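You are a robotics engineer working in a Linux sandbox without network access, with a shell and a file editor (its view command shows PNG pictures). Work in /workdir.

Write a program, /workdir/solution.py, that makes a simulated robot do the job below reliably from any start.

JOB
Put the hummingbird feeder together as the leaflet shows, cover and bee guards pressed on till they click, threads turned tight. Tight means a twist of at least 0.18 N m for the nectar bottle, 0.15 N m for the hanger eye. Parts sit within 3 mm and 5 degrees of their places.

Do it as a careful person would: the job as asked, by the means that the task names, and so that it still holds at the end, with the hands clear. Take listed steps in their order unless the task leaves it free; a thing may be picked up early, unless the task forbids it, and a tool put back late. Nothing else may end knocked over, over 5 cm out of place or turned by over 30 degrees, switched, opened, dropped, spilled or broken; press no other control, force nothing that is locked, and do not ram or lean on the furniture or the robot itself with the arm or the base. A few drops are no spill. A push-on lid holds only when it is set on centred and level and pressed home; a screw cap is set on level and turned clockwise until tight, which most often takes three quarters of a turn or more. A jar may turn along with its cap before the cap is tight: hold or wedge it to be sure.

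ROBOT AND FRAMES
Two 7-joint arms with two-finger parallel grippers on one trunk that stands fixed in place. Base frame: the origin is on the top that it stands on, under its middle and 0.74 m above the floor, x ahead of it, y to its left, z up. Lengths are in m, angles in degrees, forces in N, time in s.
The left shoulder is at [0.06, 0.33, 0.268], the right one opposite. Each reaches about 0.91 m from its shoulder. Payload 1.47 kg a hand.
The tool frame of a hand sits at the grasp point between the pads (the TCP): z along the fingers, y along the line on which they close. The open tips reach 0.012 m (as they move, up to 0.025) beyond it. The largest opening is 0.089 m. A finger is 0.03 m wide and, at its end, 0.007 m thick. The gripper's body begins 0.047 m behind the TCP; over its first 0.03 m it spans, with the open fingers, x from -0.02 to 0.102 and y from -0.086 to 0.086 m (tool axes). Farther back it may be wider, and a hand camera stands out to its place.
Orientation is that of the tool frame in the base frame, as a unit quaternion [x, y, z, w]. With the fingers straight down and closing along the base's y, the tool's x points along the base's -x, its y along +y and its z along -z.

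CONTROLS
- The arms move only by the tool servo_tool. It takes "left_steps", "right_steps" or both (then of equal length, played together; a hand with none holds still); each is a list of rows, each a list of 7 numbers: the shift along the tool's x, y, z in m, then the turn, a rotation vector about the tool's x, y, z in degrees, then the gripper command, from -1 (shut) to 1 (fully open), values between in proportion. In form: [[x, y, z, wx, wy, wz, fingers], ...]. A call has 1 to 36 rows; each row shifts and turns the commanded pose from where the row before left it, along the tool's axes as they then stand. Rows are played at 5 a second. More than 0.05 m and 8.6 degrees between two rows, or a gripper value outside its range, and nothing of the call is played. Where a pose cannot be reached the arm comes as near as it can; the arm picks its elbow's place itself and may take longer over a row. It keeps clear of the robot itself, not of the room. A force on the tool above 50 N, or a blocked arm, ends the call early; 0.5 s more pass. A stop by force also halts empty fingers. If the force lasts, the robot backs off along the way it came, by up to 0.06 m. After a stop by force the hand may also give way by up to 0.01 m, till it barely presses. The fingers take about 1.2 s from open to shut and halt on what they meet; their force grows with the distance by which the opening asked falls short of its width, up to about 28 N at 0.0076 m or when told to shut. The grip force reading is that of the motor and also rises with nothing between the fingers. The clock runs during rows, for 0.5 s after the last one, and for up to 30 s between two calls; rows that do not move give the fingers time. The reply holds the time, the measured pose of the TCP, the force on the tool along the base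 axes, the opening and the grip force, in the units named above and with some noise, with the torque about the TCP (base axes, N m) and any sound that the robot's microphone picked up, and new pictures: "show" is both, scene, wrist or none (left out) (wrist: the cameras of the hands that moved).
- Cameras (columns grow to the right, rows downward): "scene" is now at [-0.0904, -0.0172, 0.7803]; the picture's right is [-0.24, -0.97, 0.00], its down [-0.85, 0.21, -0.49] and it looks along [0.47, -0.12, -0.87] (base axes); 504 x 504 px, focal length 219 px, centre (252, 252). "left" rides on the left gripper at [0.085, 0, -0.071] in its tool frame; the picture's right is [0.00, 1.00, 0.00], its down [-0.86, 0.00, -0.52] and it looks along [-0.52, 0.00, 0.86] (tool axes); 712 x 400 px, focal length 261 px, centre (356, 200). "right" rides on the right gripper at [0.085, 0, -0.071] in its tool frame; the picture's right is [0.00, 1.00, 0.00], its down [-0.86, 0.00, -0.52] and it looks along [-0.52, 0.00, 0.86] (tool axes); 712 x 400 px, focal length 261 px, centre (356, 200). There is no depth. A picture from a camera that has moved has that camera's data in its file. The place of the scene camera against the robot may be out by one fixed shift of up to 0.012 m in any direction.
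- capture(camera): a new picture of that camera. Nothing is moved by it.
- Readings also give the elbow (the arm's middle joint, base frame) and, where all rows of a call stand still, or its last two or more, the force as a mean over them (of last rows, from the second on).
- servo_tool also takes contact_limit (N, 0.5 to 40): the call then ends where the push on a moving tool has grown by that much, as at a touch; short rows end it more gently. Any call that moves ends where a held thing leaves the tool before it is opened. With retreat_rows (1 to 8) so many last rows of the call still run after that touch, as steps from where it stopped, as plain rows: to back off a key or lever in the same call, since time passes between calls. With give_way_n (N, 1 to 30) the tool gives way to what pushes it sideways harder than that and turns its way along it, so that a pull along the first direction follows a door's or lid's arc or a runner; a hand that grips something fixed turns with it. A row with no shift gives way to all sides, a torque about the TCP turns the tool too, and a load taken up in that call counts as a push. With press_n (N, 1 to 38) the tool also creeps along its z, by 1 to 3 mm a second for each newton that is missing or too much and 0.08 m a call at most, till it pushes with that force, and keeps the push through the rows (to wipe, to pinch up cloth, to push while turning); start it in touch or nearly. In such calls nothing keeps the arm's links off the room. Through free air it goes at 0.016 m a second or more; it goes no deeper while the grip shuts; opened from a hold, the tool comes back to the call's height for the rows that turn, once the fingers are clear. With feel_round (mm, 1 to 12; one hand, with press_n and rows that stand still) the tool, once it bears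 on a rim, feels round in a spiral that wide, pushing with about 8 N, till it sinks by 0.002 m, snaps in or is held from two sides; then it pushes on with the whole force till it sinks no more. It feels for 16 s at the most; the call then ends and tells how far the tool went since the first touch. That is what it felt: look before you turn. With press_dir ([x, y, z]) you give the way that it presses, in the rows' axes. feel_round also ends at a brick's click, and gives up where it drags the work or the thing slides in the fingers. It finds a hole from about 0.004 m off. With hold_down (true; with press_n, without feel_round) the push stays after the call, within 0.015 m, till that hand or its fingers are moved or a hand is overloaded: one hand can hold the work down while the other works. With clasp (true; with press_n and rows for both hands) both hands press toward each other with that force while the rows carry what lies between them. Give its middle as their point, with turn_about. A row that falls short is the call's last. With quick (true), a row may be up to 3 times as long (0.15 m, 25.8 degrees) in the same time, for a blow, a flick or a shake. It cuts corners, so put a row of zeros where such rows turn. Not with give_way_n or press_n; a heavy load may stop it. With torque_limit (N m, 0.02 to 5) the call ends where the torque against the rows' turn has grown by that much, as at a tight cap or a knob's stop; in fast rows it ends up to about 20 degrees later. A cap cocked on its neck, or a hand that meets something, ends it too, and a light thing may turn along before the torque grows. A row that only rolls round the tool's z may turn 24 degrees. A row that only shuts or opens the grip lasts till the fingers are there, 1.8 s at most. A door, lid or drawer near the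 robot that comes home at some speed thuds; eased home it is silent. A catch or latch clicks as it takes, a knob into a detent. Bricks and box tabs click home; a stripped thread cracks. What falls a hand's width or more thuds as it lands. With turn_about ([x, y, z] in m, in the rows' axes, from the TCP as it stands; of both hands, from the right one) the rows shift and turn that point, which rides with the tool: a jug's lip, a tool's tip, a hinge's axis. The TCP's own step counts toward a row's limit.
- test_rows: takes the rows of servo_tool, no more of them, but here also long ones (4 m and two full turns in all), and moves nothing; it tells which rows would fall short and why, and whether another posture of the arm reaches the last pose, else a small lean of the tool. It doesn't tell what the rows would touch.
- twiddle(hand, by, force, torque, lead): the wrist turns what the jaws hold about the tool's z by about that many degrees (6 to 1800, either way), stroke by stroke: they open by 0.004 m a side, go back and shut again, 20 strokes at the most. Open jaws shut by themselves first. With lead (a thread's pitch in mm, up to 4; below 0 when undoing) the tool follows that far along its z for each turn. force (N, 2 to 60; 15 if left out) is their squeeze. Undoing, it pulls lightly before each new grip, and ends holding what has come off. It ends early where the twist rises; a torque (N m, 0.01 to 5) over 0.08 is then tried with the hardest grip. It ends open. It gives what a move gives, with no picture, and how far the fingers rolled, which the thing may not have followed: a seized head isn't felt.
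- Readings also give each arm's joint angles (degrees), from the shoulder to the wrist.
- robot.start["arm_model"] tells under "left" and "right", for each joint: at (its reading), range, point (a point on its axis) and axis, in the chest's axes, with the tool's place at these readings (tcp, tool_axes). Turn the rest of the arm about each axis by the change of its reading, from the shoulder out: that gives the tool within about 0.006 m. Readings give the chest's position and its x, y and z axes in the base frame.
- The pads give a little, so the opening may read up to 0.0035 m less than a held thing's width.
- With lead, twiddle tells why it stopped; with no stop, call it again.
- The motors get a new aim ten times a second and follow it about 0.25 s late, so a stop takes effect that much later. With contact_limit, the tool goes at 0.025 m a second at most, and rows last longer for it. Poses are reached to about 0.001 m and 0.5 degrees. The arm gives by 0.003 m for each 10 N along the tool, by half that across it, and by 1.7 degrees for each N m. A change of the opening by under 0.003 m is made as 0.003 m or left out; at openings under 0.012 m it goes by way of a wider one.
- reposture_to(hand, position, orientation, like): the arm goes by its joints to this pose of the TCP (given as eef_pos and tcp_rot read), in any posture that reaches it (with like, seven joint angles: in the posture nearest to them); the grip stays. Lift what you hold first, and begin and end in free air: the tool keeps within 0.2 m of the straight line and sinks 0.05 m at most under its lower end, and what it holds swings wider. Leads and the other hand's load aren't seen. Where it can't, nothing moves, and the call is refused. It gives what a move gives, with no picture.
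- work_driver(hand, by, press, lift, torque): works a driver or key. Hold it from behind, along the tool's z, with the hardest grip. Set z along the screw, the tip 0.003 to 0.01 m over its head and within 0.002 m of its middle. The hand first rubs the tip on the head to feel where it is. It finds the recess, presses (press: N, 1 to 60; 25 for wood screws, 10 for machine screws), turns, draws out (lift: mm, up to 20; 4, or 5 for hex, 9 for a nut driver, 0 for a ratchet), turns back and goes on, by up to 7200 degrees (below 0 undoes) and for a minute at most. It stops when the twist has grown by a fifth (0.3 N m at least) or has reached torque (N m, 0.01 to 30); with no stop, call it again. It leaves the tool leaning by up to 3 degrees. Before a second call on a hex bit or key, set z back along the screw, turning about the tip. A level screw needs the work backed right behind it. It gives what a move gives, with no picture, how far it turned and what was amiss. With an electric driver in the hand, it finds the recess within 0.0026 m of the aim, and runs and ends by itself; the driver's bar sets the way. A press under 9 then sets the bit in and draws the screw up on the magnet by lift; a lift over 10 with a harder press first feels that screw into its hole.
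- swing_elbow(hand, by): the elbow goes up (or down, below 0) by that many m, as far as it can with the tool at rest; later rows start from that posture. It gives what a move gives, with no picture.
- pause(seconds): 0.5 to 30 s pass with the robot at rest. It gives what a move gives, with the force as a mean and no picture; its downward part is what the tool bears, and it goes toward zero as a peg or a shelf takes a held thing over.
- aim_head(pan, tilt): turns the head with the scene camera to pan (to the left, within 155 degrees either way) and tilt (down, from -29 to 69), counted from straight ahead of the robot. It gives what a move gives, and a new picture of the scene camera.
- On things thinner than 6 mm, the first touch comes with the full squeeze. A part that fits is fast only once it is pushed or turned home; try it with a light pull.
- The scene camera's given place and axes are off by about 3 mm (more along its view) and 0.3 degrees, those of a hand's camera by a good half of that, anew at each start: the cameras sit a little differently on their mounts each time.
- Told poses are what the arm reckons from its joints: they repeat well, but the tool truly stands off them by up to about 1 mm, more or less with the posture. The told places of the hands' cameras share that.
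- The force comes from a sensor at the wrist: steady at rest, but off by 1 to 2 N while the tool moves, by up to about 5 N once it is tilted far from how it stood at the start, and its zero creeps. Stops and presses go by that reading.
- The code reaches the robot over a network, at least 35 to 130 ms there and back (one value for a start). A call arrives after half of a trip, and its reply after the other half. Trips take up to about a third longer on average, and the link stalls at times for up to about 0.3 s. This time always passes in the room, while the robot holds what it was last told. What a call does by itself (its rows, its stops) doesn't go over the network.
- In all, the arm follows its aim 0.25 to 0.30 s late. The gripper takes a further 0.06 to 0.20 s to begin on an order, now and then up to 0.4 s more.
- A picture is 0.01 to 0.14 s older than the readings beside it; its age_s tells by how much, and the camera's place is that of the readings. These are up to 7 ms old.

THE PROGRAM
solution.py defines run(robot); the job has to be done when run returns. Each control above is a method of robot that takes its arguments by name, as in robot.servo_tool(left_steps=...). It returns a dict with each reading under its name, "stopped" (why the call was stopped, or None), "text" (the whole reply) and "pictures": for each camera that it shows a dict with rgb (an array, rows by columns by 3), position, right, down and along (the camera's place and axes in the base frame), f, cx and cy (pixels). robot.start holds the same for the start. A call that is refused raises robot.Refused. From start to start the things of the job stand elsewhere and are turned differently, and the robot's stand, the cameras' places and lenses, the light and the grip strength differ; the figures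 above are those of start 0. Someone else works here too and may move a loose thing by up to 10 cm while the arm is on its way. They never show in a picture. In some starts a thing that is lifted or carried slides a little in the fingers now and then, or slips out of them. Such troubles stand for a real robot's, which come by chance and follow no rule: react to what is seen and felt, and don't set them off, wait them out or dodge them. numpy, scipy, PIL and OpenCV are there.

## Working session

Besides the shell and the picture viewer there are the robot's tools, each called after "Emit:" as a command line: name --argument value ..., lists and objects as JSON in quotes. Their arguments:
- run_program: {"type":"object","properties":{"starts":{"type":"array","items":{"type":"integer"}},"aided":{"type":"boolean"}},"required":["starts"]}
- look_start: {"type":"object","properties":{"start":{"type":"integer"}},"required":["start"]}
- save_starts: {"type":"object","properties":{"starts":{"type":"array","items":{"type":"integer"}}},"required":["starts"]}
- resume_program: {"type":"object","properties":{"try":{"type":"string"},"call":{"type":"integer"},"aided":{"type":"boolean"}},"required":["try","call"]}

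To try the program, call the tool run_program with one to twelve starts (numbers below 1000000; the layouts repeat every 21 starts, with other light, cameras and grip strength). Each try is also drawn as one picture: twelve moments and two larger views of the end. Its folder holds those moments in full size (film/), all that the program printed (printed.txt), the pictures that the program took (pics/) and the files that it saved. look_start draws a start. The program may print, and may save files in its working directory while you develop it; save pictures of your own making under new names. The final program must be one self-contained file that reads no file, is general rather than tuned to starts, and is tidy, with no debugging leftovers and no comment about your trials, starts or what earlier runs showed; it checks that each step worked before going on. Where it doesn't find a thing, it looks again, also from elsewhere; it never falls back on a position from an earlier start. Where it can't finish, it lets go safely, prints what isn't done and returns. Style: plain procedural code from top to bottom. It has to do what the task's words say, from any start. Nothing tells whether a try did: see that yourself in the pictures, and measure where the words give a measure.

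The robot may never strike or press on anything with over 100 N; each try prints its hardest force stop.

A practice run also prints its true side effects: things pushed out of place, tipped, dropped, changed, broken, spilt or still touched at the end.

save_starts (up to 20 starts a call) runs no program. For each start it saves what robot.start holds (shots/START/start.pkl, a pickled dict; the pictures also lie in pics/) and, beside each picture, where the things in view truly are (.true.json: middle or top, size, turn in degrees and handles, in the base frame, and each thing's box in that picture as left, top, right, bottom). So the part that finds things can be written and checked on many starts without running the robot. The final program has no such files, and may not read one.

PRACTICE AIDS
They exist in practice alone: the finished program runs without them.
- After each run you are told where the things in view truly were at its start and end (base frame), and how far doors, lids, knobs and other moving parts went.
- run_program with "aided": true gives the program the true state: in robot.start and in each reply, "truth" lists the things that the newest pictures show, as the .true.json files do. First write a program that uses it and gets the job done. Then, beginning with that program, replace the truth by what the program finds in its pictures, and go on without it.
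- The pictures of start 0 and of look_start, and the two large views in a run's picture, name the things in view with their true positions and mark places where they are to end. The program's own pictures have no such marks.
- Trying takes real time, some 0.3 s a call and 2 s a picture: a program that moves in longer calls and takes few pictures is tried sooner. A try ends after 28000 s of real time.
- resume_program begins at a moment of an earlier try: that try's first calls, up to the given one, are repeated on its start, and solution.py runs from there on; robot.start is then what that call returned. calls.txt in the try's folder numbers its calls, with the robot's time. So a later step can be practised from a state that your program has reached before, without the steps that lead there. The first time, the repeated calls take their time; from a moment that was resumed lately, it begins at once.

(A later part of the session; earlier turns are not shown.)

```bash
cd /workdir; cat src/60_move.py dev/harness.py
```

```text
# ---------------------------------------------------------------- moving and looking

def command(name, **arguments):
    S.reading = getattr(S.robot, name)(**arguments)
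    S.clicks += 'snap' in S.reading['text'] or 'click' in S.reading['text']
    return S.reading['stopped']


def check_hold(hand):
    load = load_of(hand)
    if load is not None and opening(hand) < max(load.width - 0.005, 0.4 * load.width):
        S.held = None
        raise Setback(f'the {load.kind} slipped out of the fingers')


def move(hand, goal=None, width=None, step=0.04, turn=8 * DEG, rest=0, **options):
    """Takes the tool straight to a pose and rests for some rows; gives the reason if it was stopped."""
    if width is not None:
        S.fingers[hand] = float(np.clip(2 * width / WIDE_OPEN - 1, -1, 1))
    way = [S.aim[hand]] + ([] if goal is None else poses_between(S.aim[hand], goal, step, turn))
    steps = [np.linalg.inv(A) @ B for A, B in zip(way, way[1:])] + [np.eye(4)] * rest
    rows = [np.r_[D[:3, 3], Rotation.from_matrix(D[:3, :3]).as_rotvec() / DEG, S.fingers[hand]].round(7).tolist()
            for D in steps]
    stopped = None
    while rows and not stopped:
        stopped, rows = command('servo_tool', **{hand + '_steps': rows[:36]}, **options), rows[36:]
    astray = stopped or 'press_n' in options or np.linalg.norm((tool(hand) - way[-1])[:3, 3]) > 0.004
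    S.aim[hand] = tool(hand) if astray else way[-1]
    check_hold(hand)
    return stopped


def go(hand, goal, **options):
    """A move through free air."""
    stopped = move(hand, goal, **options)
    if stopped or np.linalg.norm((tool(hand) - goal)[:3, 3]) > 0.004:
        raise Setback(f'the {hand} arm did not get through: {stopped}')


def set_fingers(hand, width):
    move(hand, width=width, rest=1)


def press(hand, force, rows):
    return move(hand, rest=rows, press_n=force)


def is_at(hand, T, distance, angle):
    D = np.linalg.inv(tool(hand)) @ T
    return np.linalg.norm(D[:3, 3]) < distance and Rotation.from_matrix(D[:3, :3]).magnitude() < angle


def follow(hand, path):
    for a, b in zip(path, path[1:]):
        for q in hops(hand, a, b) if np.abs(b - a).max() > 0.5 * DEG else []:
            T = tool_at(hand, q)
            try:
                stopped = command('reposture_to', hand=hand, position=T[:3, 3].tolist(), like=(q / DEG).tolist(),
                                  orientation=Rotation.from_matrix(T[:3, :3]).as_quat().tolist())
                S.aim[hand] = tool(hand) if stopped else T
                check_hold(hand)
            except S.robot.Refused as refusal:
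                S.log('REFUSED', refusal, joints(hand) / DEG, q / DEG)  # dev
                stopped = None
                for between in joint_line(joints(hand), q, 0.35)[1:]:
                    go(hand, tool_at(hand, between))
            if stopped or np.abs(elbow_of(hand, joints(hand)) - elbow_of(hand, q)).max() > 0.04:
                raise Setback(f'the {hand} arm did not reach its posture: {stopped}')


def elbow_of(hand, q):
    return link_frames(hand, q)[0][0, 3]


def make_room(hand, postures):
    """Takes the other arm out of the way of these postures."""
    other = OTHER[hand]
    centres, radii, _ = arm_spheres(hand, postures, hand_shape(WIDE_OPEN, load_of(hand)))
    swept = np.column_stack([centres.reshape(-1, 3), np.tile(radii, len(centres))])
    swept = swept[np.unique(np.round(swept / 0.03), axis=0, return_index=True)[1]]

    def gap(q):
        centres, radii, link = arm_spheres(other, q, shape_now(other))
        return sphere_gaps(centres[:, link > 0], radii[link > 0], swept)[0]

    now = joints(other)
    if gap(now) > 0.035:
        return
    parks = with_rolls(S.upright[other], [np.clip(now[6], -2.4, 2.4), 0])
    reach = link_frames(other, parks)[0][:, 7] - SHOULDER[other] * [1, 1, 0]
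    parks = parks[(reach[:, 2] > 0.25) & (flat_distance(reach, 0) < 0.4)]
    parks = parks[clearance(other, parks, shape_now(other), travelling=True) > 0.005]
    parks = parks[np.argsort(np.abs(parks - now).sum(axis=1))]
    gaps = np.array([gap(q) for q in parks])
    for q in [*parks[gaps > 0.12][:3], *parks[gaps > 0.04][:5]]:
        path = find_path(other, now, q, shape_now(other), standing_spheres(hand, joints(hand)))
        if path:
            follow(other, path)
            return
    raise Setback(f'the {other} arm cannot make room')


def travel(hand, postures):
    """Brings an arm to the first of some postures, with the other arm clear of them all."""
    path = find_path(hand, joints(hand), postures[0], shape_now(hand))
    if path is None:
        raise Setback(f'no free way for the {hand} arm')
    make_room(hand, np.vstack([joint_line(a, b, 0.1) for a, b in zip(path, path[1:])] + [postures]))
    follow(hand, path)
    S.last_hand = hand


def rise_clear(hand):
    """Lifts a hand straight up until it may travel."""
    for _ in range(5):
        if clearance(hand, joints(hand), shape_now(hand), travelling=True)[0] > -0.005 or tool(hand)[2, 3] > 0.33:
            return
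        move(hand, shifted(S.aim[hand], 0.04 * UP), step=0.02)


def hand_view(hand):
    move(hand, rest=1)
    picture = S.robot.capture(camera=hand)['pictures'][hand]
    if opening(hand) > WIDE_OPEN - 0.4 * MM and len(S.mountings[hand]) < 12:
        calibrate(hand, read_view(hand, picture))
    return read_view(hand, picture)


def scene_view(pan):
    command('aim_head', pan=float(pan), tilt=60)
    return read_view('scene', S.reading['pictures']['scene'])


def look(hand):
    view = hand_view(hand)
    notice(view)
    return view


def survey():
    """Finds the table, the leaflet and the parts in sight, from the head and from both hands held high."""
    taken = [(camera, S.reading, picture) for camera, picture in S.reading['pictures'].items()]

    def take(camera, pan=0):
        if camera == 'scene':
            command('aim_head', pan=pan, tilt=60)
            taken.append((camera, S.reading, S.reading['pictures'][camera]))
        else:
            taken.append((camera, S.reading, S.robot.capture(camera=camera)['pictures'][camera]))

    def views():
        latest, S.leaflet = S.reading, S.leaflet
        found = []
        for camera, S.reading, picture in taken:
            found.append(read_view(camera, picture))
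        S.reading = latest
        return found

    extent = [standing_spheres(hand, joints(hand)) for hand in HANDS]
    for pan in (110, -110, 0):
        take('scene', pan)
    S.table = find_table([view for view in views() if view.camera == 'scene'])
    for hand in HANDS:
        move(hand, raised(S.aim[hand], min(0.41, S.aim[hand][2, 3] + 0.17)), WIDE_OPEN, rest=1)
        take(hand)
    take('scene')
    extent = np.vstack(extent + [standing_spheres(hand, joints(hand)) for hand in HANDS])
    S.walls = np.maximum(S.table[:, 2] + WALL_GAP, (extent[:, :2] @ S.table[:, :2].T + extent[:, 3:]).max(axis=0) + 0.005)
    S.cells = level_grid(np.zeros(3), 1.2, 0.025).reshape(-1, 3)
    S.cells = S.cells[inside_table(S.cells) > 0.01]
    S.seen = np.zeros(len(S.cells), bool)
    S.leaflet = find_leaflet(views())
    for hand in HANDS:
        places = link_frames(hand, S.upright[hand])[0][:, 7]
        high = S.upright[hand][(places[:, 2] > 0.4) & (flat_distance(places, SHOULDER[hand]) < 0.4)]
        nearest = high[np.linalg.norm(link_frames(hand, high)[0][:, 7] - tool(hand)[:3, 3], axis=1).argmin()]
        for q in with_rolls(nearest[None], np.sign(joints(hand)[6]) * np.array([130, 20, -90]) * DEG):
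            way = joint_line(joints(hand), q)
            others = standing_spheres(OTHER[hand], joints(OTHER[hand]))
            room = clearance(hand, way, shape_now(hand), travelling=True, others=others)
            if room.min() > min(room[0], 0) - 0.003:
                follow(hand, [way[0], q])
                move(hand, rest=1)
                take(hand)
    take('scene')
    S.leaflet = None
    S.leaflet = find_leaflet(views())
    for view in views():
        if view.camera in HANDS:
            calibrate(view.camera, view)
    for view in views():
        notice(view)


def known(kind):
    return [thing for thing in S.things if thing.kind == kind]


def search(kind):
    """Looks over the table from more and more places until a part of this kind turns up."""
    wanted = np.where(S.seen, 1., 4.)
    for pan in (0, 110, -110):
        view = scene_view(pan)
        notice(view)
        wanted[view.cells] *= 0.3
        if known(kind):
            return
    posts_of_view = []
    for hand in HANDS:
        postures = with_rolls(S.upright[hand], np.array([-140, -50, 50, 140]) * DEG)
        postures = postures[link_frames(hand, postures)[0][:, 7, 2] > 0.25]
        for q in postures[clearance(hand, postures, hand_shape(WIDE_OPEN), travelling=True) > 0.01]:
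            camera = SimpleNamespace(pose=tool_at(hand, q) @ CAMERA_MOUNT, f=261, centre=np.array([356, 200]))
            posts_of_view.append((hand, q, in_plain_sight(camera, S.cells)))
    for _ in range(14):
        hand, q, cells = max(posts_of_view, key=lambda post: (post[2] @ wanted) / (
            3 + np.abs(post[1] - joints(post[0])).max() + 99 * (load_of(post[0]) is not None)))
        wanted[cells] *= 0.4
        try:
            set_fingers(hand, WIDE_OPEN)
            travel(hand, q[None])
        except Setback:
            continue
        for view in (look(hand), scene_view(0)):
            notice(view)
            wanted[view.cells] *= 0.3
        if known(kind):
            return
    raise Setback(f'the {kind} is nowhere to be seen')


def find(kind):
    """The likeliest thing of a kind on the table."""
    if not known(kind):
        search(kind)
    return max(known(kind), key=lambda thing: min(thing.trust, 150) / (1 + 3 * thing.misses))




# ================================================================ development harness
import pickle, copy, time, traceback, os
_SHORT={'feeder basin':'basin','perch ring':'ring','feeder flower':'flower','ant moat':'moat','feeder cover':'cover','bee guard':'guard','nectar bottle':'bottle','hanger eye':'eye','leaflet':'leaflet'}
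_LOG=open('log.txt','w'); _SNAP=[]; _TR={'list':[]}; _N={'pic':0,'call':0}
def _fmt(x):
    if isinstance(x,np.ndarray): return np.array2string(x,precision=1 if np.abs(x).max(initial=0)>9 else 2,suppress_small=True,max_line_width=200,separator=',').replace(' ','')
    if isinstance(x,(float,np.floating)): return '%.3g'%x if abs(x)<10 else '%.1f'%x
    if isinstance(x,(list,tuple)): return '('+' '.join(map(_fmt,x))+')'
    return str(x)
def _log(*a):
    print('%6.1f c%d p%d'%(S.reading['t'],_N['call'],_N['pic']),*map(_fmt,a),file=_LOG,flush=True)
def _near(kind,p):
    c=[t for t in _TR['list'] if _SHORT.get(t['name'])==kind]
    return min(c,key=lambda t:np.linalg.norm(np.array(t['centre'])-p)) if c else None
def _check(what,x):
    if what in('gripped',): _log(what,x.kind,'w',opening(S.last_hand)/MM,'tcp',tool(S.last_hand)[:3,3]/MM,'F',S.reading[S.last_hand+'_grasp_force'])
    if what=='load':
        p=middle_of(x.kind,tool(x.hand)@x.pose); t=_near(x.kind,p)
        if t: _log('   true-believed load (tool axes)',(np.array(t['centre'])-p)@tool(x.hand)[:3,:3]/MM,'tilt',t.get('tilt'))
    if what=='feeder':
        t=_near('basin',x[:3,3]); c=_near('cover',x[:3,3])
        if t: _log('   true-believed feeder',(np.array(t['centre'])-x[:3,3])[:2]/MM, 'cover' ,c and (np.array(c['centre'])-x[:3,3])[:2]/MM, c and wrapped((c['yaw']+90)*DEG-yaw_of(x[:3,0]),FIFTH)/DEG)
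    if what=='hover':
        h=S.held.hand; _log('hover err',((tool(h)@S.held.pose)-x)[:2,3]/MM)
S.log=_log; S.check=_check
class _Robot:
    def __init__(self,r): self.r=r; self.start=r.start; self.Refused=r.Refused
    def __getattr__(self,n):
        f=getattr(self.r,n)
        def call(**k):
            _N['call']+=1; out=f(**k)
            if out.get('truth') is not None and out.get('pictures'): _TR['list']=out['truth']
            if out.get('stopped') and 'as was asked' not in out['stopped'] and 'amount asked' not in out['stopped']: _log('STOP',n,out['stopped'])
            for l in out.get('text','').split('\n'):
                if 'heard' in l or 'short' in l: _log('TEXT',l[:200])
            for cam,p in (out.get('pictures') or {}).items():
                _N['pic']+=1; p['_n']=_N['pic']
                rd={a:b for a,b in (out if 't' in out and 'left_eef_pos' in out else S.reading).items() if a not in('pictures','text','truth')}
                st={a:copy.deepcopy(b) for a,b in vars(S).items() if a not in('robot','log','check','reading','upright','cells')}
                _SNAP.append(dict(n=_N['pic'],call=_N['call'],cam=cam,pic={a:b for a,b in p.items() if a!='rgb'},reading=rd,state=st,truth=out.get('truth')))
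            return out
        return call
def _wrap(name,show):
    f=globals()[name]
    def g(*a,**k):
        _log('>',name,*show(*a,**k)); t0=time.process_time()
        try: return f(*a,**k)
        except Setback as e:
            if not getattr(e,'told',0): _log('SETBACK',e); e.told=1
            raise
    globals()[name]=g
_wrap('pick_up',lambda t,p:(t.kind,t.pose[:2,3],p.hand,'lean',p.lean,'cost',p.cost,p.postures[0]/DEG))
_wrap('set_down',lambda t,e:(list(t),e)); _wrap('put_on',lambda:(S.held.kind,S.held.hand)); _wrap('search',lambda k:(k,)); _wrap('mount',lambda k:(k,'=========',[(t.kind[:2],*np.round(t.pose[:2,3]*100).astype(int).tolist()) for t in S.things] if not S.mounted else '')); _wrap('recover',lambda:()); _wrap('shift',lambda t,h:(t.kind,))
_wrap('follow',lambda h,p:(h,len(p)-1,p[-1]/DEG))
_run=run
def run(robot):
    t0=time.process_time()
    try: _run(_Robot(robot))
    except Exception:
        print(traceback.format_exc()[-1500:]); print(traceback.format_exc(),file=_LOG)
    _log('END cpu',time.process_time()-t0); print('t',S.reading['t'],'calls',_N['call'],'pics',_N['pic'],'cpu %.0f'%(time.process_time()-t0))
    pickle.dump(_SNAP,open('snap.pkl','wb'))
```

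```bash
cd /workdir; cat src/70_work.py
```

```text
# ---------------------------------------------------------------- picking up and setting down

def replace(thing, T):
    """Puts a measured pose in the list of things."""
    exact = SimpleNamespace(kind=thing.kind, pose=T, trust=9999, misses=thing.misses)
    forget(thing)
    enter(exact)
    return exact


def examine(view, thing):
    """A thing as a close picture shows it, at its place or near there."""
    kind, middle = thing.kind, middle_of(thing.kind, thing.pose)
    near = sorted((flat_distance(middle_of(kind, new.pose), middle), k) for k, new in enumerate(view.sightings)
                  if new.kind == kind)
    starts = [thing.pose] + [view.sightings[k].pose for apart, k in near[:1] if apart < 0.13]
    fits = [measure(view, kind, T, 0.006) for T in starts]
    S.log('examine', kind, [(T[:2, 3] / MM, fit, shows(view, kind, T)) for T, fit in fits])  # dev
    T, fit = max(fits, key=lambda found: found[1] * (shows(view, kind, found[0]) > 0.3))
    if fit > 0.25 and shows(view, kind, T) > 0.3:
        return replace(thing, T)
    thing.misses += 1
    if thing.misses > 1 or not near or near[0][0] > 0.03:
        forget(thing)
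    raise Setback(f'the {kind} is not where it was')


def pick_up(thing, plan):
    hand, kind, grip = plan.hand, thing.kind, plan.stops[2]
    set_fingers(hand, WIDE_OPEN)
    travel(hand, plan.postures)
    for looks_left in (3, 2, 1, 0):
        thing = examine(look(hand), thing)
        grip = min((option.tool for option in grip_options(kind, thing.pose, [plan.lean])),
                   key=lambda T: np.abs((T - grip) * [1, 1, 1, 5]).sum())
        here = plan_pick(hand, thing, grip, joints(hand))
        if here is None:
            raise Setback(f'the {kind} needs another grip')
        make_room(hand, here.postures)
        _, looking, over, _, lifted = here.stops
        if is_at(hand, looking, 0.012, 20 * DEG) or not looks_left:
            break
        go(hand, looking)
    approach, width = grip_numbers(kind, thing.pose)[:2]
    thing.misses += 1
    go(hand, over, width=approach, rest=1)
    blocked = move(hand, grip, step=0.004, contact_limit=5)
    if blocked and tool(hand)[2, 3] > grip[2, 3] + 0.002:
        thing.trust = 0
        raise Setback(f'the fingers came down on something at the {kind}')
    set_fingers(hand, 0)
    S.check('gripped', thing)  # dev
    if abs(opening(hand) - width) > 0.0035:
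        missed, thing.trust = opening(hand), 0
        set_fingers(hand, approach)
        raise Setback(f'the grip on the {kind} is {missed / MM:.0f} mm wide')
    S.held = load_for(hand, thing, tool(hand))
    S.held.misses = thing.misses
    forget(thing)
    go(hand, shifted(S.aim[hand], 0.012 * UP), step=0.006)
    go(hand, lifted, step=0.025)
    if kind in ('ring', 'basin'):
        examine_load(look(hand))


def examine_load(view):
    """Notes how the held part hangs; gives whether it still sits as it was gripped."""
    load = S.held
    found, fit = measure_load(view, load)
    shift = (found - load.pose)[:3, 3]
    S.log('load', load.kind, shift / MM, Rotation.from_matrix(found[:3, :3] @ load.pose[:3, :3].T).as_rotvec() / DEG, fit)  # dev
    S.check('load', load)  # dev
    if load.kind in ('ring', 'basin'):
        if fit > 0.3:
            load.pose = found
        return True
    if load.kind in ('flower', 'guard') and fit > 0.15 and np.linalg.norm(shift) < 1.5 * MM:
        load.pose = shifted(load.pose, shift * [0, 1, 0])
    return True


def release(hand, opened):
    S.held = None
    set_fingers(hand, opened)


def set_down(takers, erect):
    """Sets the held part on a free place of the table."""
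    load, hand = S.held, S.held.hand
    plan = plan_setting_down(load, tool(hand)[:3, 3], takers, erect=erect)
    if plan is None:
        raise Setback(f'no place to set the {load.kind} down')
    travel(hand, plan.postures)
    examine_load(look(hand))
    end = plan.place @ np.linalg.inv(load.pose)
    go(hand, shifted(end, 0.02 * UP), step=0.025)
    if not move(hand, shifted(end, 0.003 * UP), step=0.002, contact_limit=3):
        move(hand, shifted(end, -0.008 * UP), step=0.001, contact_limit=3)
    release(hand, load.width + 0.018)
    enter(SimpleNamespace(kind=load.kind, pose=plan.place, trust=2000, misses=0))
    S.check('set down', load)  # dev
    go(hand, shifted(S.aim[hand], 0.12 * UP), step=0.025)


def shift(thing, takers):
    """Stands a thing up, or brings it to where one of the takers can grip it from above."""
    plan = plan_moving(thing, takers)
    if plan is None:
        thing.misses += 1
        raise Setback(f'the {thing.kind} is out of reach')
    pick_up(thing, plan)
    S.shifts += 1
    set_down(takers, plan.erect)


def fetch(kind, ports):
    """Gets a part into a hand that can mount it, gripped from above."""
    for _ in range(5):
        feeder = find('basin')
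        takers = serving_costs(kind, feeder, ports)
        if not takers:
            raise Setback(f'the feeder is out of reach for the {kind}')
        thing = find(kind)
        for plan in pick_plans(thing, takers, [0])[:8] if stands(thing.pose) else []:
            if any(plan_mounting(plan.load, feeder, port) for port in ports):
                pick_up(thing, plan)
                return
        shift(thing, takers)
    raise Setback(f'the {kind} cannot be gripped from above')


# ---------------------------------------------------------------- mounting

FEEL_OFFSETS = np.vstack([np.zeros(3), circle(1, 0, 6)[[0, 3, 1, 4, 2, 5]], circle(1.9, 0, 10)])
FEEL_STEP = {'ring': 2.5, 'cover': 2, 'flower': 1.1, 'guard': 1.1, 'bottle': 1.3, 'moat': 1.1, 'eye': 1.5}
CLICK_FORCE = {'cover': (28, 37), 'guard': (20, 28)}
TIGHT = {'bottle': 0.18, 'eye': 0.15}


def examine_feeder(view, kind, port=None):
    """The feeder as a close picture shows it."""
    feeder = find('basin')
    yaw, sightings = S.feeder_yaw, [new.pose for new in view.sightings if new.kind == 'basin']
    for T in [feeder.pose] + sightings:
        T = measure_feeder(view, upright(T[:3, 3], yaw), kind, port)
        if T is not None:
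            S.feeder_yaw = yaw_of(T[:3, 0])
            for other in known('basin'):
                forget(other)
            S.check('feeder', T)  # dev
            return replace(feeder, T)
    feeder.misses, feeder.trust = feeder.misses + 1, 0
    return None


def free_ports(kind):
    if kind not in ('flower', 'guard'):
        return [0]
    taken = [round(yaw_of(T[:3, 3]) / FIFTH) % 5 for name, T in S.mounted if name == kind]
    return [port for port in range(5) if port not in taken]


def bring_to_feeder():
    """Carries the held part to the feeder and measures its place there; gives the feeder and the part's seat."""
    load, hand = S.held, S.held.hand
    for _ in range(4):
        before = find('basin')
        before.pose = upright(before.pose[:3, 3], S.feeder_yaw)
        plans = {port: plan_mounting(load, before, port, joints(hand)) for port in free_ports(load.kind)}
        plans = {port: plan for port, plan in plans.items() if plan}
        if not plans:
            raise Setback(f'the {load.kind} cannot be mounted with this grip')
        port = min(plans, key=lambda k: plans[k].cost)
        travel(hand, plans[port].postures)
        view = look(hand)
        if not examine_load(view):
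            raise Setback(f'the {load.kind} slid in the fingers')
        feeder = examine_feeder(view, load.kind, port)
        if feeder is None:
            notice(scene_view(yaw_of(before.pose[:3, 3]) / DEG * 0.8))
            continue
        change = feeder.pose @ np.linalg.inv(before.pose)
        if flat_distance(feeder.pose[:3, 3], before.pose[:3, 3]) < 0.012 and abs(yaw_of(change[:3, 0])) < 8 * DEG:
            return feeder, change @ plans[port].seat
    raise Setback('the feeder cannot be made out')


def underside(hand):
    """The height of the held part's underside."""
    return (tool(hand) @ S.held.pose)[2, 3]


def insert(hand, kind, seat):
    """Lowers the held part over or into its mate, feeling round for the way in where it is stopped."""
    end, entry = seat @ np.linalg.inv(S.held.pose), ENTRY[kind] - SEAT[kind]
    over = shifted(end, (entry + 0.025) * UP)
    go(hand, raised(S.aim[hand], over[2, 3]))
    go(hand, raised(over, S.aim[hand][2, 3] - 0.03), step=0.025)
    for offset in FEEL_OFFSETS * FEEL_STEP[kind] * MM:
        T = shifted(end, end[:3, :3] @ offset * [1, 1, 0])
        move(hand, shifted(T, (entry + 0.0025) * UP), step=0.004, rest=1, contact_limit=4)
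        S.check('hover', seat)  # dev
        if move(hand, shifted(T, (entry - 0.006) * UP), step=0.0006, contact_limit=2.5):
            S.log('touch at', underside(hand) / MM)  # dev
            press(hand, 5, 5)
            S.log('pressed to', underside(hand) / MM)  # dev
        if underside(hand) < ENTRY[kind] - 0.0045:
            return
        press(hand, 1, 2)
        move(hand, shifted(S.aim[hand], 0.004 * UP), step=0.004)
    raise Setback(f'the {kind} does not go on')


def lower_home(hand, kind):
    """Lets a part that has gone in slide down as far as it goes lightly."""
    left = underside(hand) - SEAT[kind]
    if not move(hand, shifted(S.aim[hand], -(left + 0.002) * UP), step=0.001, contact_limit=3) or left > 0.002:
        press(hand, 4, 4)
    S.log('home at', underside(hand) / MM)  # dev


def click_home(hand, kind, clicks):
    for force in CLICK_FORCE[kind]:
        if S.clicks == clicks:
            press(hand, force, 7)
            S.log('click?', force, S.clicks - clicks, underside(hand) / MM, S.reading[hand + '_wrist_force'])  # dev
    return S.clicks > clicks


def twist(hand):
    return S.reading[hand + '_ft_torque'][2]


def roll(hand, angle, **options):
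    return move(hand, S.aim[hand] @ upright([0, 0, 0], angle * DEG), **options)


def screw_tight(hand, kind, idle):
    """Turns the held part down its thread in half turns, pressing so that the feeder does not turn along."""
    load, start = S.held, tool(hand)
    for _ in range(12):
        stopped = roll(hand, 90, turn=12 * DEG, press_n=8, torque_limit=0.08)
        stopped = stopped or roll(hand, 90, turn=12 * DEG, press_n=8, torque_limit=0.08)
        S.log('stroke', stopped, underside(hand) / MM, twist(hand) - idle, joints(hand) / DEG)  # dev
        if stopped:
            break
        press(hand, 1, 2)
        release(hand, GRIPS[kind][0] * MM)
        back = pose(S.aim[hand][:3, 3], start[:3, :3])
        roll(hand, -90, turn=22 * DEG)
        go(hand, back, turn=22 * DEG)
        set_fingers(hand, 0)
        S.held = load
        check_hold(hand)
    reached = 0
    for force in (25,) * 7 + (36,) * 5:
        roll(hand, 3, rest=3, press_n=force)
        reached = max(reached, twist(hand) - idle)
        S.log('tighten', force, twist(hand) - idle, underside(hand) / MM)  # dev
        if reached > 1.5 * TIGHT[kind]:
            break
    return reached > 1.15 * TIGHT[kind]


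def put_on():
    """Mounts the held part, lets go of it and checks in a picture that it is in its place."""
    hand, kind, width = S.held.hand, S.held.kind, S.held.width
    feeder, seat = bring_to_feeder()
    clicks, idle = S.clicks, twist(hand)
    insert(hand, kind, seat)
    lower_home(hand, kind)
    if kind in CLICK_FORCE:
        done = click_home(hand, kind, clicks)
    elif kind in TIGHT:
        done = screw_tight(hand, kind, idle)
    else:
        done = underside(hand) < SEAT[kind] + 0.003
    press(hand, 1, 4)
    if not done:
        raise Setback(f'the {kind} did not go home')
    release(hand, width + (0.008 if kind in ('guard', 'cover', 'ring') else 0.012))
    S.mounted.append((kind, np.linalg.inv(feeder.pose) @ seat))
    go(hand, shifted(S.aim[hand], 0.06 * UP), step=0.02)
    S.check('mounted', kind)  # dev
    if kind == 'ring':
        S.feeder_yaw = yaw_of(seat[:3, 0])
    view = look(hand)
    S.log('shows', kind, shows(view, kind, seat))  # dev


# ---------------------------------------------------------------- the job

ORDER = ['ring', 'cover'] + ['flower'] * 5 + ['guard'] * 5 + ['bottle', 'moat', 'eye']


def recover():
    """After a setback: lifts the hands clear and puts down what is held."""
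    for hand in HANDS:
        rise_clear(hand)
    if S.held is not None:
        set_down([S.held.hand], S.held.pose[2, 2] < -0.2)


def persist(step, tries=10):
    """Does a step, beginning it again after each setback; gives whether it was done."""
    for attempt in range(tries):
        try:
            if attempt:
                recover()
            step()
            return True
        except (Setback, S.robot.Refused) as trouble:
            print(f'Setback: {trouble}.')
    return False


def place_basin():
    basin = find('basin')
    if not workable(basin) and plan_moving(basin, HANDS):
        shift(basin, HANDS)


def mount(kind):
    fetch(kind, free_ports(kind))
    put_on()


def run(robot):
    vars(S).update(
        robot=robot, reading=robot.start, clicks=0, shifts=0, last_hand='right', feeder_yaw=0.0,
        things=[], mounted=[], held=None, leaflet=None, fingers=dict.fromkeys(HANDS, 1.0),
        table=np.array([[1, 0, 0.3], [0, 1, 0.25], [-1, 0, 0.15], [0, -1, 0.25]]),
        table_colour=dict.fromkeys(HANDS + ('scene',), np.full(3, 120.)),
        mount=dict.fromkeys(HANDS, CAMERA_MOUNT), mountings={hand: [] for hand in HANDS},
        upright={hand: upright_postures(hand) for hand in HANDS})
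    S.aim = {hand: tool(hand) for hand in HANDS}
    if persist(survey, 2):
        persist(place_basin, 4)
        for kind in ORDER:
            S.shifts = 0
            if not persist(lambda: mount(kind)):
                break
    left_over = ORDER[len(S.mounted):]
    print('Not done: ' + ', '.join(left_over) if left_over else 'The feeder is assembled.')
```

```bash
cd /workdir; ls runs/017_start77; cut -c1-230 runs/017_start77/log.txt | head -330
```

```text
calls.txt
film
film.png
log.txt
pics
printed.txt
snap.pkl
solution.py
  13.3 c8 p6 > follow left 1 [28.,-14.5,0.,91.6,0.,102.9,-130.]
  16.6 c11 p7 > follow left 1 [28.,-14.5,0.,91.6,0.,102.9,-20.]
  20.4 c14 p8 > follow left 1 [28.,-14.5,0.,91.6,0.,102.9,90.]
  24.2 c17 p9 > follow right 1 [0.,-14.5,0.,91.6,0.,102.9,-130.]
  27.5 c20 p10 > follow right 1 [0.,-14.5,0.,91.6,0.,102.9,-20.]
  31.4 c23 p11 > follow right 1 [0.,-14.5,0.,91.6,0.,102.9,90.]
  36.4 c27 p13 > mount ring ========= ((ba 40 -20) (ri 57 -30) (fl 63 -48) (fl 68 -42) (fl 71 -35) (mo 69 -16) (gu 38 19) (gu 51 -16) (fl 46 -8) (fl 60 -12) (ey 48 9) (gu 24 20) (gu 30 12) (bo 14 12) (gu 66 -6) (co 25 -12))
  36.4 c27 p13 > pick_up ring [0.57,-0.3] right lean 0 cost 0.954 [1.9,12.6,1.,112.8,-0.3,54.6,57.]
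  42.9 c28 p13 > follow right 1 [1.9,12.6,1.,112.8,-0.3,54.6,57.]
  45.6 c31 p14 examine ring (([567.4,-299.7] 1 0.574) ([567.4,-299.7] 1 0.574))
  50.4 c33 p14 SETBACK the fingers came down on something at the ring
  50.4 c33 p14 > recover
  52.4 c35 p14 > mount ring ========= ((ba 40 -20) (fl 63 -48) (fl 68 -42) (fl 71 -35) (gu 38 19) (fl 46 -8) (fl 60 -12) (ey 48 9) (gu 24 20) (gu 30 12) (bo 14 12) (co 25 -12) (mo 68 -16) (gu 65 -6) (gu 51 -16) (ri 57 -30))
  52.4 c35 p14 > pick_up ring [0.57,-0.3] right lean 0 cost 1.03 [5.4,11.5,-2.5,114.3,0.6,54.2,82.5]
  54.6 c36 p14 > follow right 1 [5.4,11.5,-2.5,114.3,0.6,54.2,82.5]
  56.5 c39 p15 examine ring (([567.9,-299.8] 1 0.567) ([567.9,-299.8] 1 0.567))
  61.5 c41 p15 SETBACK the fingers came down on something at the ring
  61.5 c41 p15 > recover
  63.5 c43 p15 > mount ring ========= ((ba 40 -20) (fl 63 -48) (fl 68 -42) (gu 38 19) (fl 46 -8) (ey 48 9) (gu 24 20) (gu 30 12) (bo 14 12) (co 25 -12) (mo 68 -16) (gu 65 -6) (gu 51 -16) (fl 71 -34) (fl 60 -12) (ri 57 -30))
  63.5 c43 p15 > pick_up ring [0.57,-0.3] right lean 0 cost 1.01 [5.3,11.6,-2.5,114.2,0.6,54.2,82.5]
  65.7 c44 p15 > follow right 1 [5.3,11.6,-2.5,114.2,0.6,54.2,82.5]
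  67.8 c47 p16 examine ring (([568.5,-299.6] 1 0.566) ([568.4,-299.6] 1 0.566))
  74.0 c50 p16 gripped ring w 7 tcp [655.,-284.3,28.9] F 27.8
  77.4 c54 p17 load ring [-0.21,-1.27,-2.24] [-0.48,-0.09,1.21] 0.786
  77.4 c54 p17    true-believed load (tool axes) [0.33,-2.3,-2.89] tilt 0
  77.4 c54 p17 > put_on ring right
  77.4 c54 p17 > follow right 1 [32.3,-24.,1.9,151.7,0.,52.,135.]
  80.8 c57 p18 load ring [0.05,0.,0.05] [0.03,-0.06,2.2] 0.786
  80.8 c57 p18    true-believed load (tool axes) [-1.39,-0.72,-1.1] tilt 0
  80.8 c57 p18 feeder outline [402.3,-204.7] 1
  80.8 c57 p18    true-believed feeder [0.71,1.66] cover [-154.3,80.7] 23.0
  88.6 c60 p18 hover err [1.1,-0.34]
  98.7 c63 p18 home at 9.23
 103.6 c68 p19 shows ring 0.424
 103.6 c68 p19 > mount cover ========= 
 103.6 c68 p19 > pick_up cover [0.25,-0.12] right lean 0 cost 0.499 [47.5,-34.3,1.1,158.5,0.7,55.9,138.]
 106.1 c69 p19 > follow right 1 [47.5,-34.3,1.1,158.5,0.7,55.9,138.]
 108.6 c72 p20 examine cover (([248.3,-125.6] 1 0.973) ([248.3,-125.6] 1 0.973))
 115.4 c75 p20 gripped cover w 48.5 tcp [248.,-125.5,41.6] F 27.1
 117.6 c77 p20 > put_on cover right
 117.6 c77 p20 > follow right 1 [22.1,11.1,-2.1,114.2,0.6,54.6,103.5]
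 120.4 c80 p21 load cover [-1.28,-0.01,-0.17] [0.,0.16,0.] 0.75
 120.4 c80 p21    true-believed load (tool axes) [-0.96,-1.6,0.51] tilt 0
 120.4 c80 p21 feeder outline [402.6,-205.9] 0.906
 120.4 c80 p21    true-believed feeder [1.43,0.86] cover [136.4,51.9] -2
 127.1 c83 p21 hover err [0.14,-0.02]
 134.2 c86 p21 home at 23.7
 134.2 c87 p21 TEXT heard: snap
 136.2 c87 p21 click? 28 1 19.1 (-7.4 -3.6 29.1)
 140.6 c92 p22 shows cover 0.979
 140.6 c92 p22 > mount flower ========= 
 140.6 c92 p22 > pick_up flower [0.63,-0.48] right lean 0 cost 0.219 [-12.8,31.,0.6,97.7,-0.4,51.3,78.]
 142.3 c93 p22 > follow right 1 [-12.8,31.,0.6,97.7,-0.4,51.3,78.]
 146.5 c96 p23 examine flower (([629.6,-474.3] 0.797 0.876) ([629.6,-474.3] 0.795 0.876))
 151.4 c99 p23 gripped flower w 27.8 tcp [629.4,-474.9,26.7] F 28.3
 153.6 c101 p23 > put_on flower right
 153.6 c101 p23 > follow right 1 [14.,-10.9,2.9,147.3,0.6,43.5,43.5]
 156.4 c104 p24 load flower [1.59,0.,0.] [0.,0.,0.] 0.518
 156.4 c104 p24    true-believed load (tool axes) [1.51,0.49,-1.] tilt 0
 156.4 c104 p24 feeder outline [403.,-205.4] 0.644
 156.4 c104 p24 dot 0 False [0.14,0.2] 0.414
 156.4 c104 p24 dot 1 False [0.11,-0.21] 0.304
 156.4 c104 p24 dot 2 False [0.,0.] 0
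 156.4 c104 p24 dot 3 False [1.17,-2.58] 0.00634
 156.4 c104 p24 dot 4 False [-0.04,0.31] 0.0586
 156.4 c104 p24 dots fit [0.16,0.16,0.02] [0.04,0.15]
 156.4 c104 p24    true-believed feeder [0.77,0.37] cover [0.77,0.37] -0.0166
 160.6 c107 p24 hover err [-0.28,-0.43]
 162.9 c108 p24 touch at 53.8
 164.6 c109 p24 pressed to 45.3
 168.9 c111 p24 home at 37.1
 173.5 c116 p25 shows flower 0.799
 173.5 c116 p25 > mount flower ========= 
 173.5 c116 p25 > pick_up flower [0.71,-0.34] right lean 0 cost 0.411 [1.5,39.5,-1.3,83.6,1.,56.8,54.]
 175.4 c117 p25 > follow right 1 [1.5,39.5,-1.3,83.6,1.,56.8,54.]
 178.3 c120 p26 examine flower (([705.6,-343.1] 0.808 0.88) ([705.6,-343.1] 0.805 0.88))
 184.0 c123 p26 gripped flower w 28.5 tcp [705.8,-343.4,26.1] F 27.5
 186.3 c125 p26 > put_on flower right
 186.3 c125 p26 > follow right 1 [25.7,-25.,-0.4,159.5,-0.3,45.7,16.5]
 189.7 c128 p27 load flower [0.,0.,0.] [0.,0.,0.] 0
 189.7 c128 p27    true-believed load (tool axes) [1.56,-1.51,-0.2] tilt 0
 189.7 c128 p27 feeder outline [403.8,-206.3] 1
 189.7 c128 p27 dot 0 False [-0.29,-0.59] 0.76
 189.7 c128 p27 dot 1 False [0.,0.] 0
 189.7 c128 p27 dot 2 False [-0.05,-0.09] 0.684
 189.7 c128 p27 dot 3 False [0.23,-0.35] 0.4
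 189.7 c128 p27 dot 4 False [0.07,-0.65] 0.467
 189.7 c128 p27 dots fit [-0.16,-0.19,-0.5] [0.09,0.02,0.07]
 189.7 c128 p27    true-believed feeder [0.4,0.28] cover [0.4,0.28] -0.521
 193.9 c131 p27 hover err [0.08,-0.12]
 202.3 c134 p27 home at 37.2
 206.9 c139 p28 shows flower 0.786
 206.9 c139 p28 > mount flower ========= 
 206.9 c139 p28 > pick_up flower [-0.14,0.32] right lean 0 cost 1.7 [91.,54.2,25.7,62.5,-22.3,67.8,-82.5]
 208.9 c140 p28 > follow left 2 [154.,-14.5,0.,91.6,0.,102.9,89.]
 214.2 c142 p28 > follow right 2 [91.,54.2,25.7,62.5,-22.3,67.8,-82.5]
 220.7 c146 p29 examine flower (([-144.4,319.3] 0 0.808))
 220.7 c146 p29 SETBACK the flower is not where it was
 220.7 c146 p29 > recover
 220.7 c146 p29 > mount flower ========= 
 220.7 c146 p29 > pick_up flower [0.46,-0.07] right lean 0 cost 0.29 [31.6,10.2,-1.3,129.1,0.4,40.7,-60.]
 221.7 c147 p29 > follow right 2 [31.6,10.2,-1.3,129.1,0.4,40.7,-60.]
 227.2 c151 p30 examine flower (([459.4,-75.1] 0.654 0.931) ([459.4,-75.1] 0.653 0.931))
 233.0 c154 p30 gripped flower w 28.1 tcp [459.5,-74.7,26.7] F 28.1
 235.2 c156 p30 > put_on flower right
 235.2 c156 p30 > follow right 1 [10.6,-19.4,-1.,155.1,-0.4,44.5,-70.5]
 237.5 c159 p31 load flower [0.5,1.09,-0.] [0.,0.,0.] 0.0243
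 237.5 c159 p31    true-believed load (tool axes) [1.02,0.39,-0.7] tilt 0
 237.5 c159 p31 feeder outline [403.2,-205.8] 0.936
 237.5 c159 p31 dot 0 False [-0.33,-0.05] 0.445
 237.5 c159 p31 dot 1 False [0.3,1.03] 0.389
 237.5 c159 p31 dot 2 False [0.,0.] 0
 237.5 c159 p31 dot 3 False [-0.19,-0.22] 0.625
 237.5 c159 p31 dot 4 False [-0.24,-0.25] 0.408
 237.5 c159 p31 dots fit [-0.16,0.17,-0.17] [0.2,0.27,0.03]
 237.5 c159 p31    true-believed feeder [1.82,0.55] cover [1.82,0.55] -0.353
 241.8 c162 p31 hover err [-0.23,-0.39]
 250.3 c165 p31 home at 37.1
 254.9 c170 p32 shows flower 0.752
 254.9 c170 p32 > mount flower ========= 
 254.9 c170 p32 > pick_up flower [0.67,-0.42] right lean 0 cost 0.273 [-9.2,32.1,0.1,96.,-0.1,51.9,-27.]
 256.8 c171 p32 > follow right 1 [-9.2,32.1,0.1,96.,-0.1,51.9,-27.]
 259.6 c174 p33 examine flower (([670.2,-414.9] 0.715 0.925) ([670.2,-414.9] 0.715 0.925))
 264.9 c177 p33 gripped flower w 27.8 tcp [670.5,-415.4,27.] F 27.8
 267.4 c179 p33 > put_on flower right
 267.4 c179 p33 > follow right 1 [17.3,-7.4,4.1,143.7,1.2,43.8,12.]
 271.6 c182 p34 load flower [0.,0.,0.] [0.,0.,0.] 0
 271.6 c182 p34    true-believed load (tool axes) [1.8,-1.52,-1.21] tilt 0
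 271.6 c182 p34 feeder outline [402.7,-206.1] 0.594
 271.6 c182 p34 dot 0 False [0.07,0.08] 0.0974
 271.6 c182 p34 dot 1 False [0.48,-0.28] 0.393
 271.6 c182 p34 dot 2 False [0.03,-1.02] 0.121
 271.6 c182 p34 dot 3 False [0.,0.] 0
 271.6 c182 p34 dot 4 False [0.,0.] 0
 271.6 c182 p34 dot 0 False [0.,0.] 0
 271.6 c182 p34 dot 1 False [-3.4,3.29] 0.00341
 271.6 c182 p34 dot 2 False [-0.52,0.23] 0.123
 271.6 c182 p34 dot 3 False [2.69,-0.76] 0.0161
 271.6 c182 p34 dot 4 False [0.15,-3.65] 0.0211
 271.6 c182 p34 feeder outline [402.7,-206.1] 0.594
 271.6 c182 p34 dot 0 False [0.07,0.07] 0.0973
 271.6 c182 p34 dot 1 False [0.47,-0.28] 0.393
 271.6 c182 p34 dot 2 False [0.03,-1.02] 0.122
 271.6 c182 p34 dot 3 False [0.,0.] 0
 271.6 c182 p34 dot 4 False [0.,0.] 0
 271.6 c182 p34 dot 0 False [0.,0.] 0
 271.6 c182 p34 dot 1 False [-3.41,3.29] 0.00337
 271.6 c182 p34 dot 2 False [-0.52,0.23] 0.122
 271.6 c182 p34 dot 3 False [2.69,-0.77] 0.0162
 271.6 c182 p34 dot 4 False [0.15,-3.64] 0.0213
 273.3 c183 p35 > follow right 1 [25.6,-10.9,-2.8,147.3,-0.8,43.9,-57.]
 276.4 c186 p36 load flower [-1.3,-0.79,0.01] [0.,0.,0.] 0.0952
 276.4 c186 p36    true-believed load (tool axes) [0.59,0.48,-1.01] tilt 0
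 276.4 c186 p36 feeder outline [402.7,-206.3] 0.619
 276.4 c186 p36 dot 0 False [0.,0.] 0
 276.4 c186 p36 dot 1 False [0.27,0.17] 0.294
 276.4 c186 p36 dot 2 False [0.5,-0.57] 0.388
 276.4 c186 p36 dot 3 False [0.,0.] 0
 276.4 c186 p36 dot 4 False [0.,0.] 0
 276.4 c186 p36 dots fit [-0.31,0.46,-0.44] [0.12,0.03]
 276.4 c186 p36    true-believed feeder [1.19,0.77] cover [1.19,0.77] 0.091
 280.5 c189 p36 hover err [-0.19,0.11]
 288.9 c192 p36 home at 37.0
 293.5 c197 p37 shows flower 0.822
 293.5 c197 p37 > mount flower ========= 
 293.5 c197 p37 > pick_up flower [0.6,-0.12] right lean 0 cost 0.373 [20.,25.8,-0.4,106.,0.2,48.2,-34.5]
 295.4 c198 p37 > follow right 1 [20.,25.8,-0.4,106.,0.2,48.2,-34.5]
 297.8 c201 p38 examine flower (([596.,-120.8] 0.717 0.925) ([596.,-120.8] 0.716 0.926))
 303.5 c204 p38 gripped flower w 28.1 tcp [595.9,-121.1,26.8] F 28.4
 305.7 c206 p38 > put_on flower right
 305.7 c206 p38 > follow right 1 [21.8,-7.4,-0.3,143.8,0.2,43.8,13.5]
 308.2 c209 p39 load flower [0.,0.,0.] [0.,0.,0.] 0
 308.2 c209 p39    true-believed load (tool axes) [1.61,-0.73,-0.71] tilt 0
 308.2 c209 p39 feeder outline [401.6,-205.8] 0.581
 308.2 c209 p39 dot 0 False [0.17,0.76] 0.0547
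 308.2 c209 p39 dot 1 False [0.5,0.35] 0.388
 308.2 c209 p39 dot 2 False [0.,0.] 0
 308.2 c209 p39 dot 3 False [-0.63,1.08] 0.0049
 308.2 c209 p39 dot 4 False [0.,0.] 0
 308.2 c209 p39 dot 0 False [4.04,-1.64] 0.00432
 308.2 c209 p39 dot 1 False [2.09,-1.83] 0.002
 308.2 c209 p39 dot 2 False [-0.35,0.94] 0.0681
 308.2 c209 p39 dot 3 False [-0.12,1.94] 0.0194
 308.2 c209 p39 dot 4 False [1.53,0.99] 0.0143
 308.2 c209 p39 feeder outline [401.6,-205.8] 0.581
 308.2 c209 p39 dot 0 False [0.17,0.76] 0.0543
 308.2 c209 p39 dot 1 False [0.5,0.35] 0.389
 308.2 c209 p39 dot 2 False [0.,0.] 0
 308.2 c209 p39 dot 3 False [-0.64,1.07] 0.00485
 308.2 c209 p39 dot 4 False [0.,0.] 0
 308.2 c209 p39 dot 0 False [4.03,-1.64] 0.00437
 308.2 c209 p39 dot 1 False [2.09,-1.83] 0.00199
 308.2 c209 p39 dot 2 False [-0.34,0.94] 0.0683
 308.2 c209 p39 dot 3 False [-0.12,1.95] 0.0195
 308.2 c209 p39 dot 4 False [1.53,0.98] 0.0142
 309.6 c210 p40 > follow right 1 [72.4,-10.9,-51.,143.,-11.9,44.7,22.5]
 312.3 c213 p41 load flower [0.,0.,0.] [0.,0.,0.] 0
 312.3 c213 p41    true-believed load (tool axes) [1.54,-0.94,-0.81] tilt 0
 312.3 c213 p41 feeder outline [401.9,-205.2] 0.631
 312.3 c213 p41 dot 0 False [0.24,0.83] 0.0492
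 312.3 c213 p41 dot 1 False [0.45,0.22] 0.34
 312.3 c213 p41 dot 2 False [0.,0.] 0
 312.3 c213 p41 dot 3 False [0.,0.] 0
 312.3 c213 p41 dot 4 False [0.,0.] 0
 312.3 c213 p41 dot 0 False [0.,0.] 0
 312.3 c213 p41 dot 1 False [0.14,-0.24] 0.00322
 312.3 c213 p41 dot 2 False [-1.23,-0.19] 0.101
 312.3 c213 p41 dot 3 False [-1.72,-2.21] 0.0158
 312.3 c213 p41 dot 4 False [0.87,-0.25] 0.0252
 312.3 c213 p41 feeder outline [401.9,-205.2] 0.631
 312.3 c213 p41 dot 0 False [0.24,0.83] 0.0492
 312.3 c213 p41 dot 1 False [0.45,0.22] 0.34
 312.3 c213 p41 dot 2 False [0.,0.] 0
 312.3 c213 p41 dot 3 False [0.,0.] 0
 312.3 c213 p41 dot 4 False [0.,0.] 0
 312.3 c213 p41 dot 0 False [0.,0.] 0
 312.3 c213 p41 dot 1 False [0.14,-0.24] 0.00322
 312.3 c213 p41 dot 2 False [-1.23,-0.19] 0.101
 312.3 c213 p41 dot 3 False [-1.72,-2.21] 0.0158
 312.3 c213 p41 dot 4 False [0.87,-0.25] 0.0252
 313.6 c214 p42 > follow right 1 [72.,-10.9,-50.6,143.1,-11.8,44.7,22.5]
 315.4 c217 p43 load flower [0.,0.,0.] [0.,0.,0.] 0
 315.4 c217 p43    true-believed load (tool axes) [1.54,-0.94,-0.81] tilt 0
 315.4 c217 p43 feeder outline [401.9,-205.2] 0.625
 315.4 c217 p43 dot 0 False [0.2,0.83] 0.0722
 315.4 c217 p43 dot 1 False [0.44,0.24] 0.336
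 315.4 c217 p43 dot 2 False [0.,0.] 0
 315.4 c217 p43 dot 3 False [0.,0.] 0
 315.4 c217 p43 dot 4 False [0.,0.] 0
 315.4 c217 p43 dot 0 False [0.,0.] 0
 315.4 c217 p43 dot 1 False [-1.7,0.2] 0.00109
 315.4 c217 p43 dot 2 False [-0.36,1.8] 0.088
 315.4 c217 p43 dot 3 False [-1.,-1.35] 0.0123
 315.4 c217 p43 dot 4 False [-0.47,-0.73] 0.0399
 315.4 c217 p43 feeder outline [401.9,-205.2] 0.625
 315.4 c217 p43 dot 0 False [0.2,0.83] 0.0722
 315.4 c217 p43 dot 1 False [0.44,0.24] 0.336
 315.4 c217 p43 dot 2 False [0.,0.] 0
 315.4 c217 p43 dot 3 False [0.,0.] 0
 315.4 c217 p43 dot 4 False [0.,0.] 0
 315.4 c217 p43 dot 0 False [0.,0.] 0
 315.4 c217 p43 dot 1 False [-1.7,0.2] 0.00109
 315.4 c217 p43 dot 2 False [-0.36,1.8] 0.088
 315.4 c217 p43 dot 3 False [-1.,-1.35] 0.0123
 315.4 c217 p43 dot 4 False [-0.47,-0.73] 0.0399
 316.8 c218 p44 > follow right 1 [71.4,-11.,-50.,143.2,-11.7,44.6,22.5]
 318.5 c221 p45 load flower [0.,0.,0.] [0.,0.,0.] 0
 318.5 c221 p45    true-believed load (tool axes) [1.59,-0.63,-0.61] tilt 0
 318.5 c221 p45 feeder outline [401.7,-205.3] 0.613
 318.5 c221 p45 dot 0 False [0.22,0.79] 0.105
 318.5 c221 p45 dot 1 False [0.46,0.21] 0.371
 318.5 c221 p45 dot 2 False [0.,0.] 0
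 318.5 c221 p45 dot 3 False [0.,0.] 0
 318.5 c221 p45 dot 4 False [0.,0.] 0
 318.5 c221 p45 dot 0 False [0.,0.] 0
 318.5 c221 p45 dot 1 False [3.35,-1.31] 0.00423
 318.5 c221 p45 dot 2 False [-0.92,1.62] 0.018
 318.5 c221 p45 dot 3 False [0.,0.] 0
 318.5 c221 p45 dot 4 False [-1.59,3.25] 0.0366
 318.5 c221 p45 feeder outline [401.7,-205.3] 0.613
 318.5 c221 p45 dot 0 False [0.22,0.79] 0.105
 318.5 c221 p45 dot 1 False [0.46,0.21] 0.371
 318.5 c221 p45 dot 2 False [0.,0.] 0
 318.5 c221 p45 dot 3 False [0.,0.] 0
 318.5 c221 p45 dot 4 False [0.,0.] 0
 318.5 c221 p45 dot 0 False [0.,0.] 0
 318.5 c221 p45 dot 1 False [3.35,-1.31] 0.00423
 318.5 c221 p45 dot 2 False [-0.92,1.62] 0.018
 318.5 c221 p45 dot 3 False [0.,0.] 0
 318.5 c221 p45 dot 4 False [-1.59,3.25] 0.0366
 319.9 c222 p46 SETBACK the feeder cannot be made out
 319.9 c222 p46 > recover
 319.9 c222 p46 > set_down (right) True
 319.9 c222 p46 > follow right 1 [59.9,-2.,-10.8,140.2,-0.4,42.,-4.5]
 322.6 c225 p47 load flower [-0.96,-1.26,0.01] [0.,0.,0.] 0.108
 322.6 c225 p47    true-believed load (tool axes) [2.19,-0.46,0.2] tilt 0
 331.1 c230 p47 > mount flower ========= 
 331.1 c230 p47 > pick_up flower [0.32,-0.03] right lean 0 cost 0.408 [39.3,-3.5,9.4,146.1,0.9,37.3,-6.]
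 332.8 c231 p47 > follow right 1 [39.3,-3.5,9.4,146.1,0.9,37.3,-6.]
 334.8 c234 p48 examine flower (([324.8,-24.2] 0.665 0.931) ([324.8,-24.2] 0.664 0.931))
 334.8 c234 p48 SETBACK the flower needs another grip
 334.8 c234 p48 > recover
 334.8 c234 p48 > mount flower ========= 
 334.8 c234 p48 > pick_up flower [0.32,-0.02] right lean 0 cost 0.392 [58.4,-3.4,-9.7,146.,-0.9,37.3,-4.5]
 336.1 c235 p48 > follow right 1 [58.4,-3.4,-9.7,146.,-0.9,37.3,-4.5]
 338.0 c238 p49 examine flower (([325.2,-23.9] 0.681 0.931) ([325.2,-23.9] 0.681 0.931))
 344.0 c241 p49 gripped flower w 27.8 tcp [324.8,-24.1,26.] F 28.2
 346.2 c243 p49 > put_on flower right
 346.2 c243 p49 > follow right 1 [29.5,-7.4,-9.6,143.7,-2.,43.6,13.5]
 350.0 c246 p50 load flower [1.36,-2.56,-0.01] [0.,0.,0.] 0.211
 350.0 c246 p50    true-believed load (tool axes) [1.28,-1.07,0.1] tilt 0
 350.0 c246 p50 feeder outline [401.7,-205.6] 0.594
 350.0 c246 p50 dot 0 False [0.22,0.68] 0.0722
 350.0 c246 p50 dot 1 False [0.46,0.27] 0.323
 350.0 c246 p50 dot 2 False [0.,0.] 0
 350.0 c246 p50 dot 3 False [-2.33,0.05] 0.0235
 350.0 c246 p50 dot 4 False [0.,0.] 0
 350.0 c246 p50 dot 0 False [0.,0.] 0
 350.0 c246 p50 dot 1 False [0.,0.] 0
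 350.0 c246 p50 dot 2 False [0.,0.] 0
 350.0 c246 p50 dot 3 False [0.,0.] 0
 350.0 c246 p50 dot 4 False [0.4,1.9] 0.0835
 350.0 c246 p50 feeder outline [401.7,-205.6] 0.594
 350.0 c246 p50 dot 0 False [0.22,0.68] 0.0722
 350.0 c246 p50 dot 1 False [0.46,0.27] 0.323
 350.0 c246 p50 dot 2 False [0.,0.] 0
 350.0 c246 p50 dot 3 False [-2.33,0.05] 0.0235
 350.0 c246 p50 dot 4 False [0.,0.] 0
 350.0 c246 p50 dot 0 False [0.,0.] 0
 350.0 c246 p50 dot 1 False [0.,0.] 0
 350.0 c246 p50 dot 2 False [0.,0.] 0
 350.0 c246 p50 dot 3 False [0.,0.] 0
 350.0 c246 p50 dot 4 False [0.4,1.9] 0.0835
 351.4 c247 p51 > follow right 1 [71.,-10.5,-49.5,143.1,-11.7,44.4,22.5]
 353.8 c250 p52 load flower [0.,0.,0.] [0.,0.,0.] 0
 353.8 c250 p52    true-believed load (tool axes) [0.87,-0.57,-0.09] tilt 0
 353.8 c250 p52 feeder outline [402.1,-205.4] 0.606
 353.8 c250 p52 dot 0 False [0.19,0.81] 0.0499
 353.8 c250 p52 dot 1 False [0.31,0.24] 0.338
 353.8 c250 p52 dot 2 False [0.,0.] 0
 353.8 c250 p52 dot 3 False [0.,0.] 0
 353.8 c250 p52 dot 4 False [0.,0.] 0
 353.8 c250 p52 dot 0 False [1.84,3.33] 0.00151
 353.8 c250 p52 dot 1 False [2.7,1.7] 0.00162
 353.8 c250 p52 dot 2 False [-1.29,-1.29] 0.0581
 353.8 c250 p52 dot 3 False [0.,0.] 0
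 353.8 c250 p52 dot 4 False [1.54,-1.1] 0.0136
 353.8 c250 p52 feeder outline [402.1,-205.4] 0.606
 353.8 c250 p52 dot 0 False [0.19,0.81] 0.0499
 353.8 c250 p52 dot 1 False [0.31,0.24] 0.338
```

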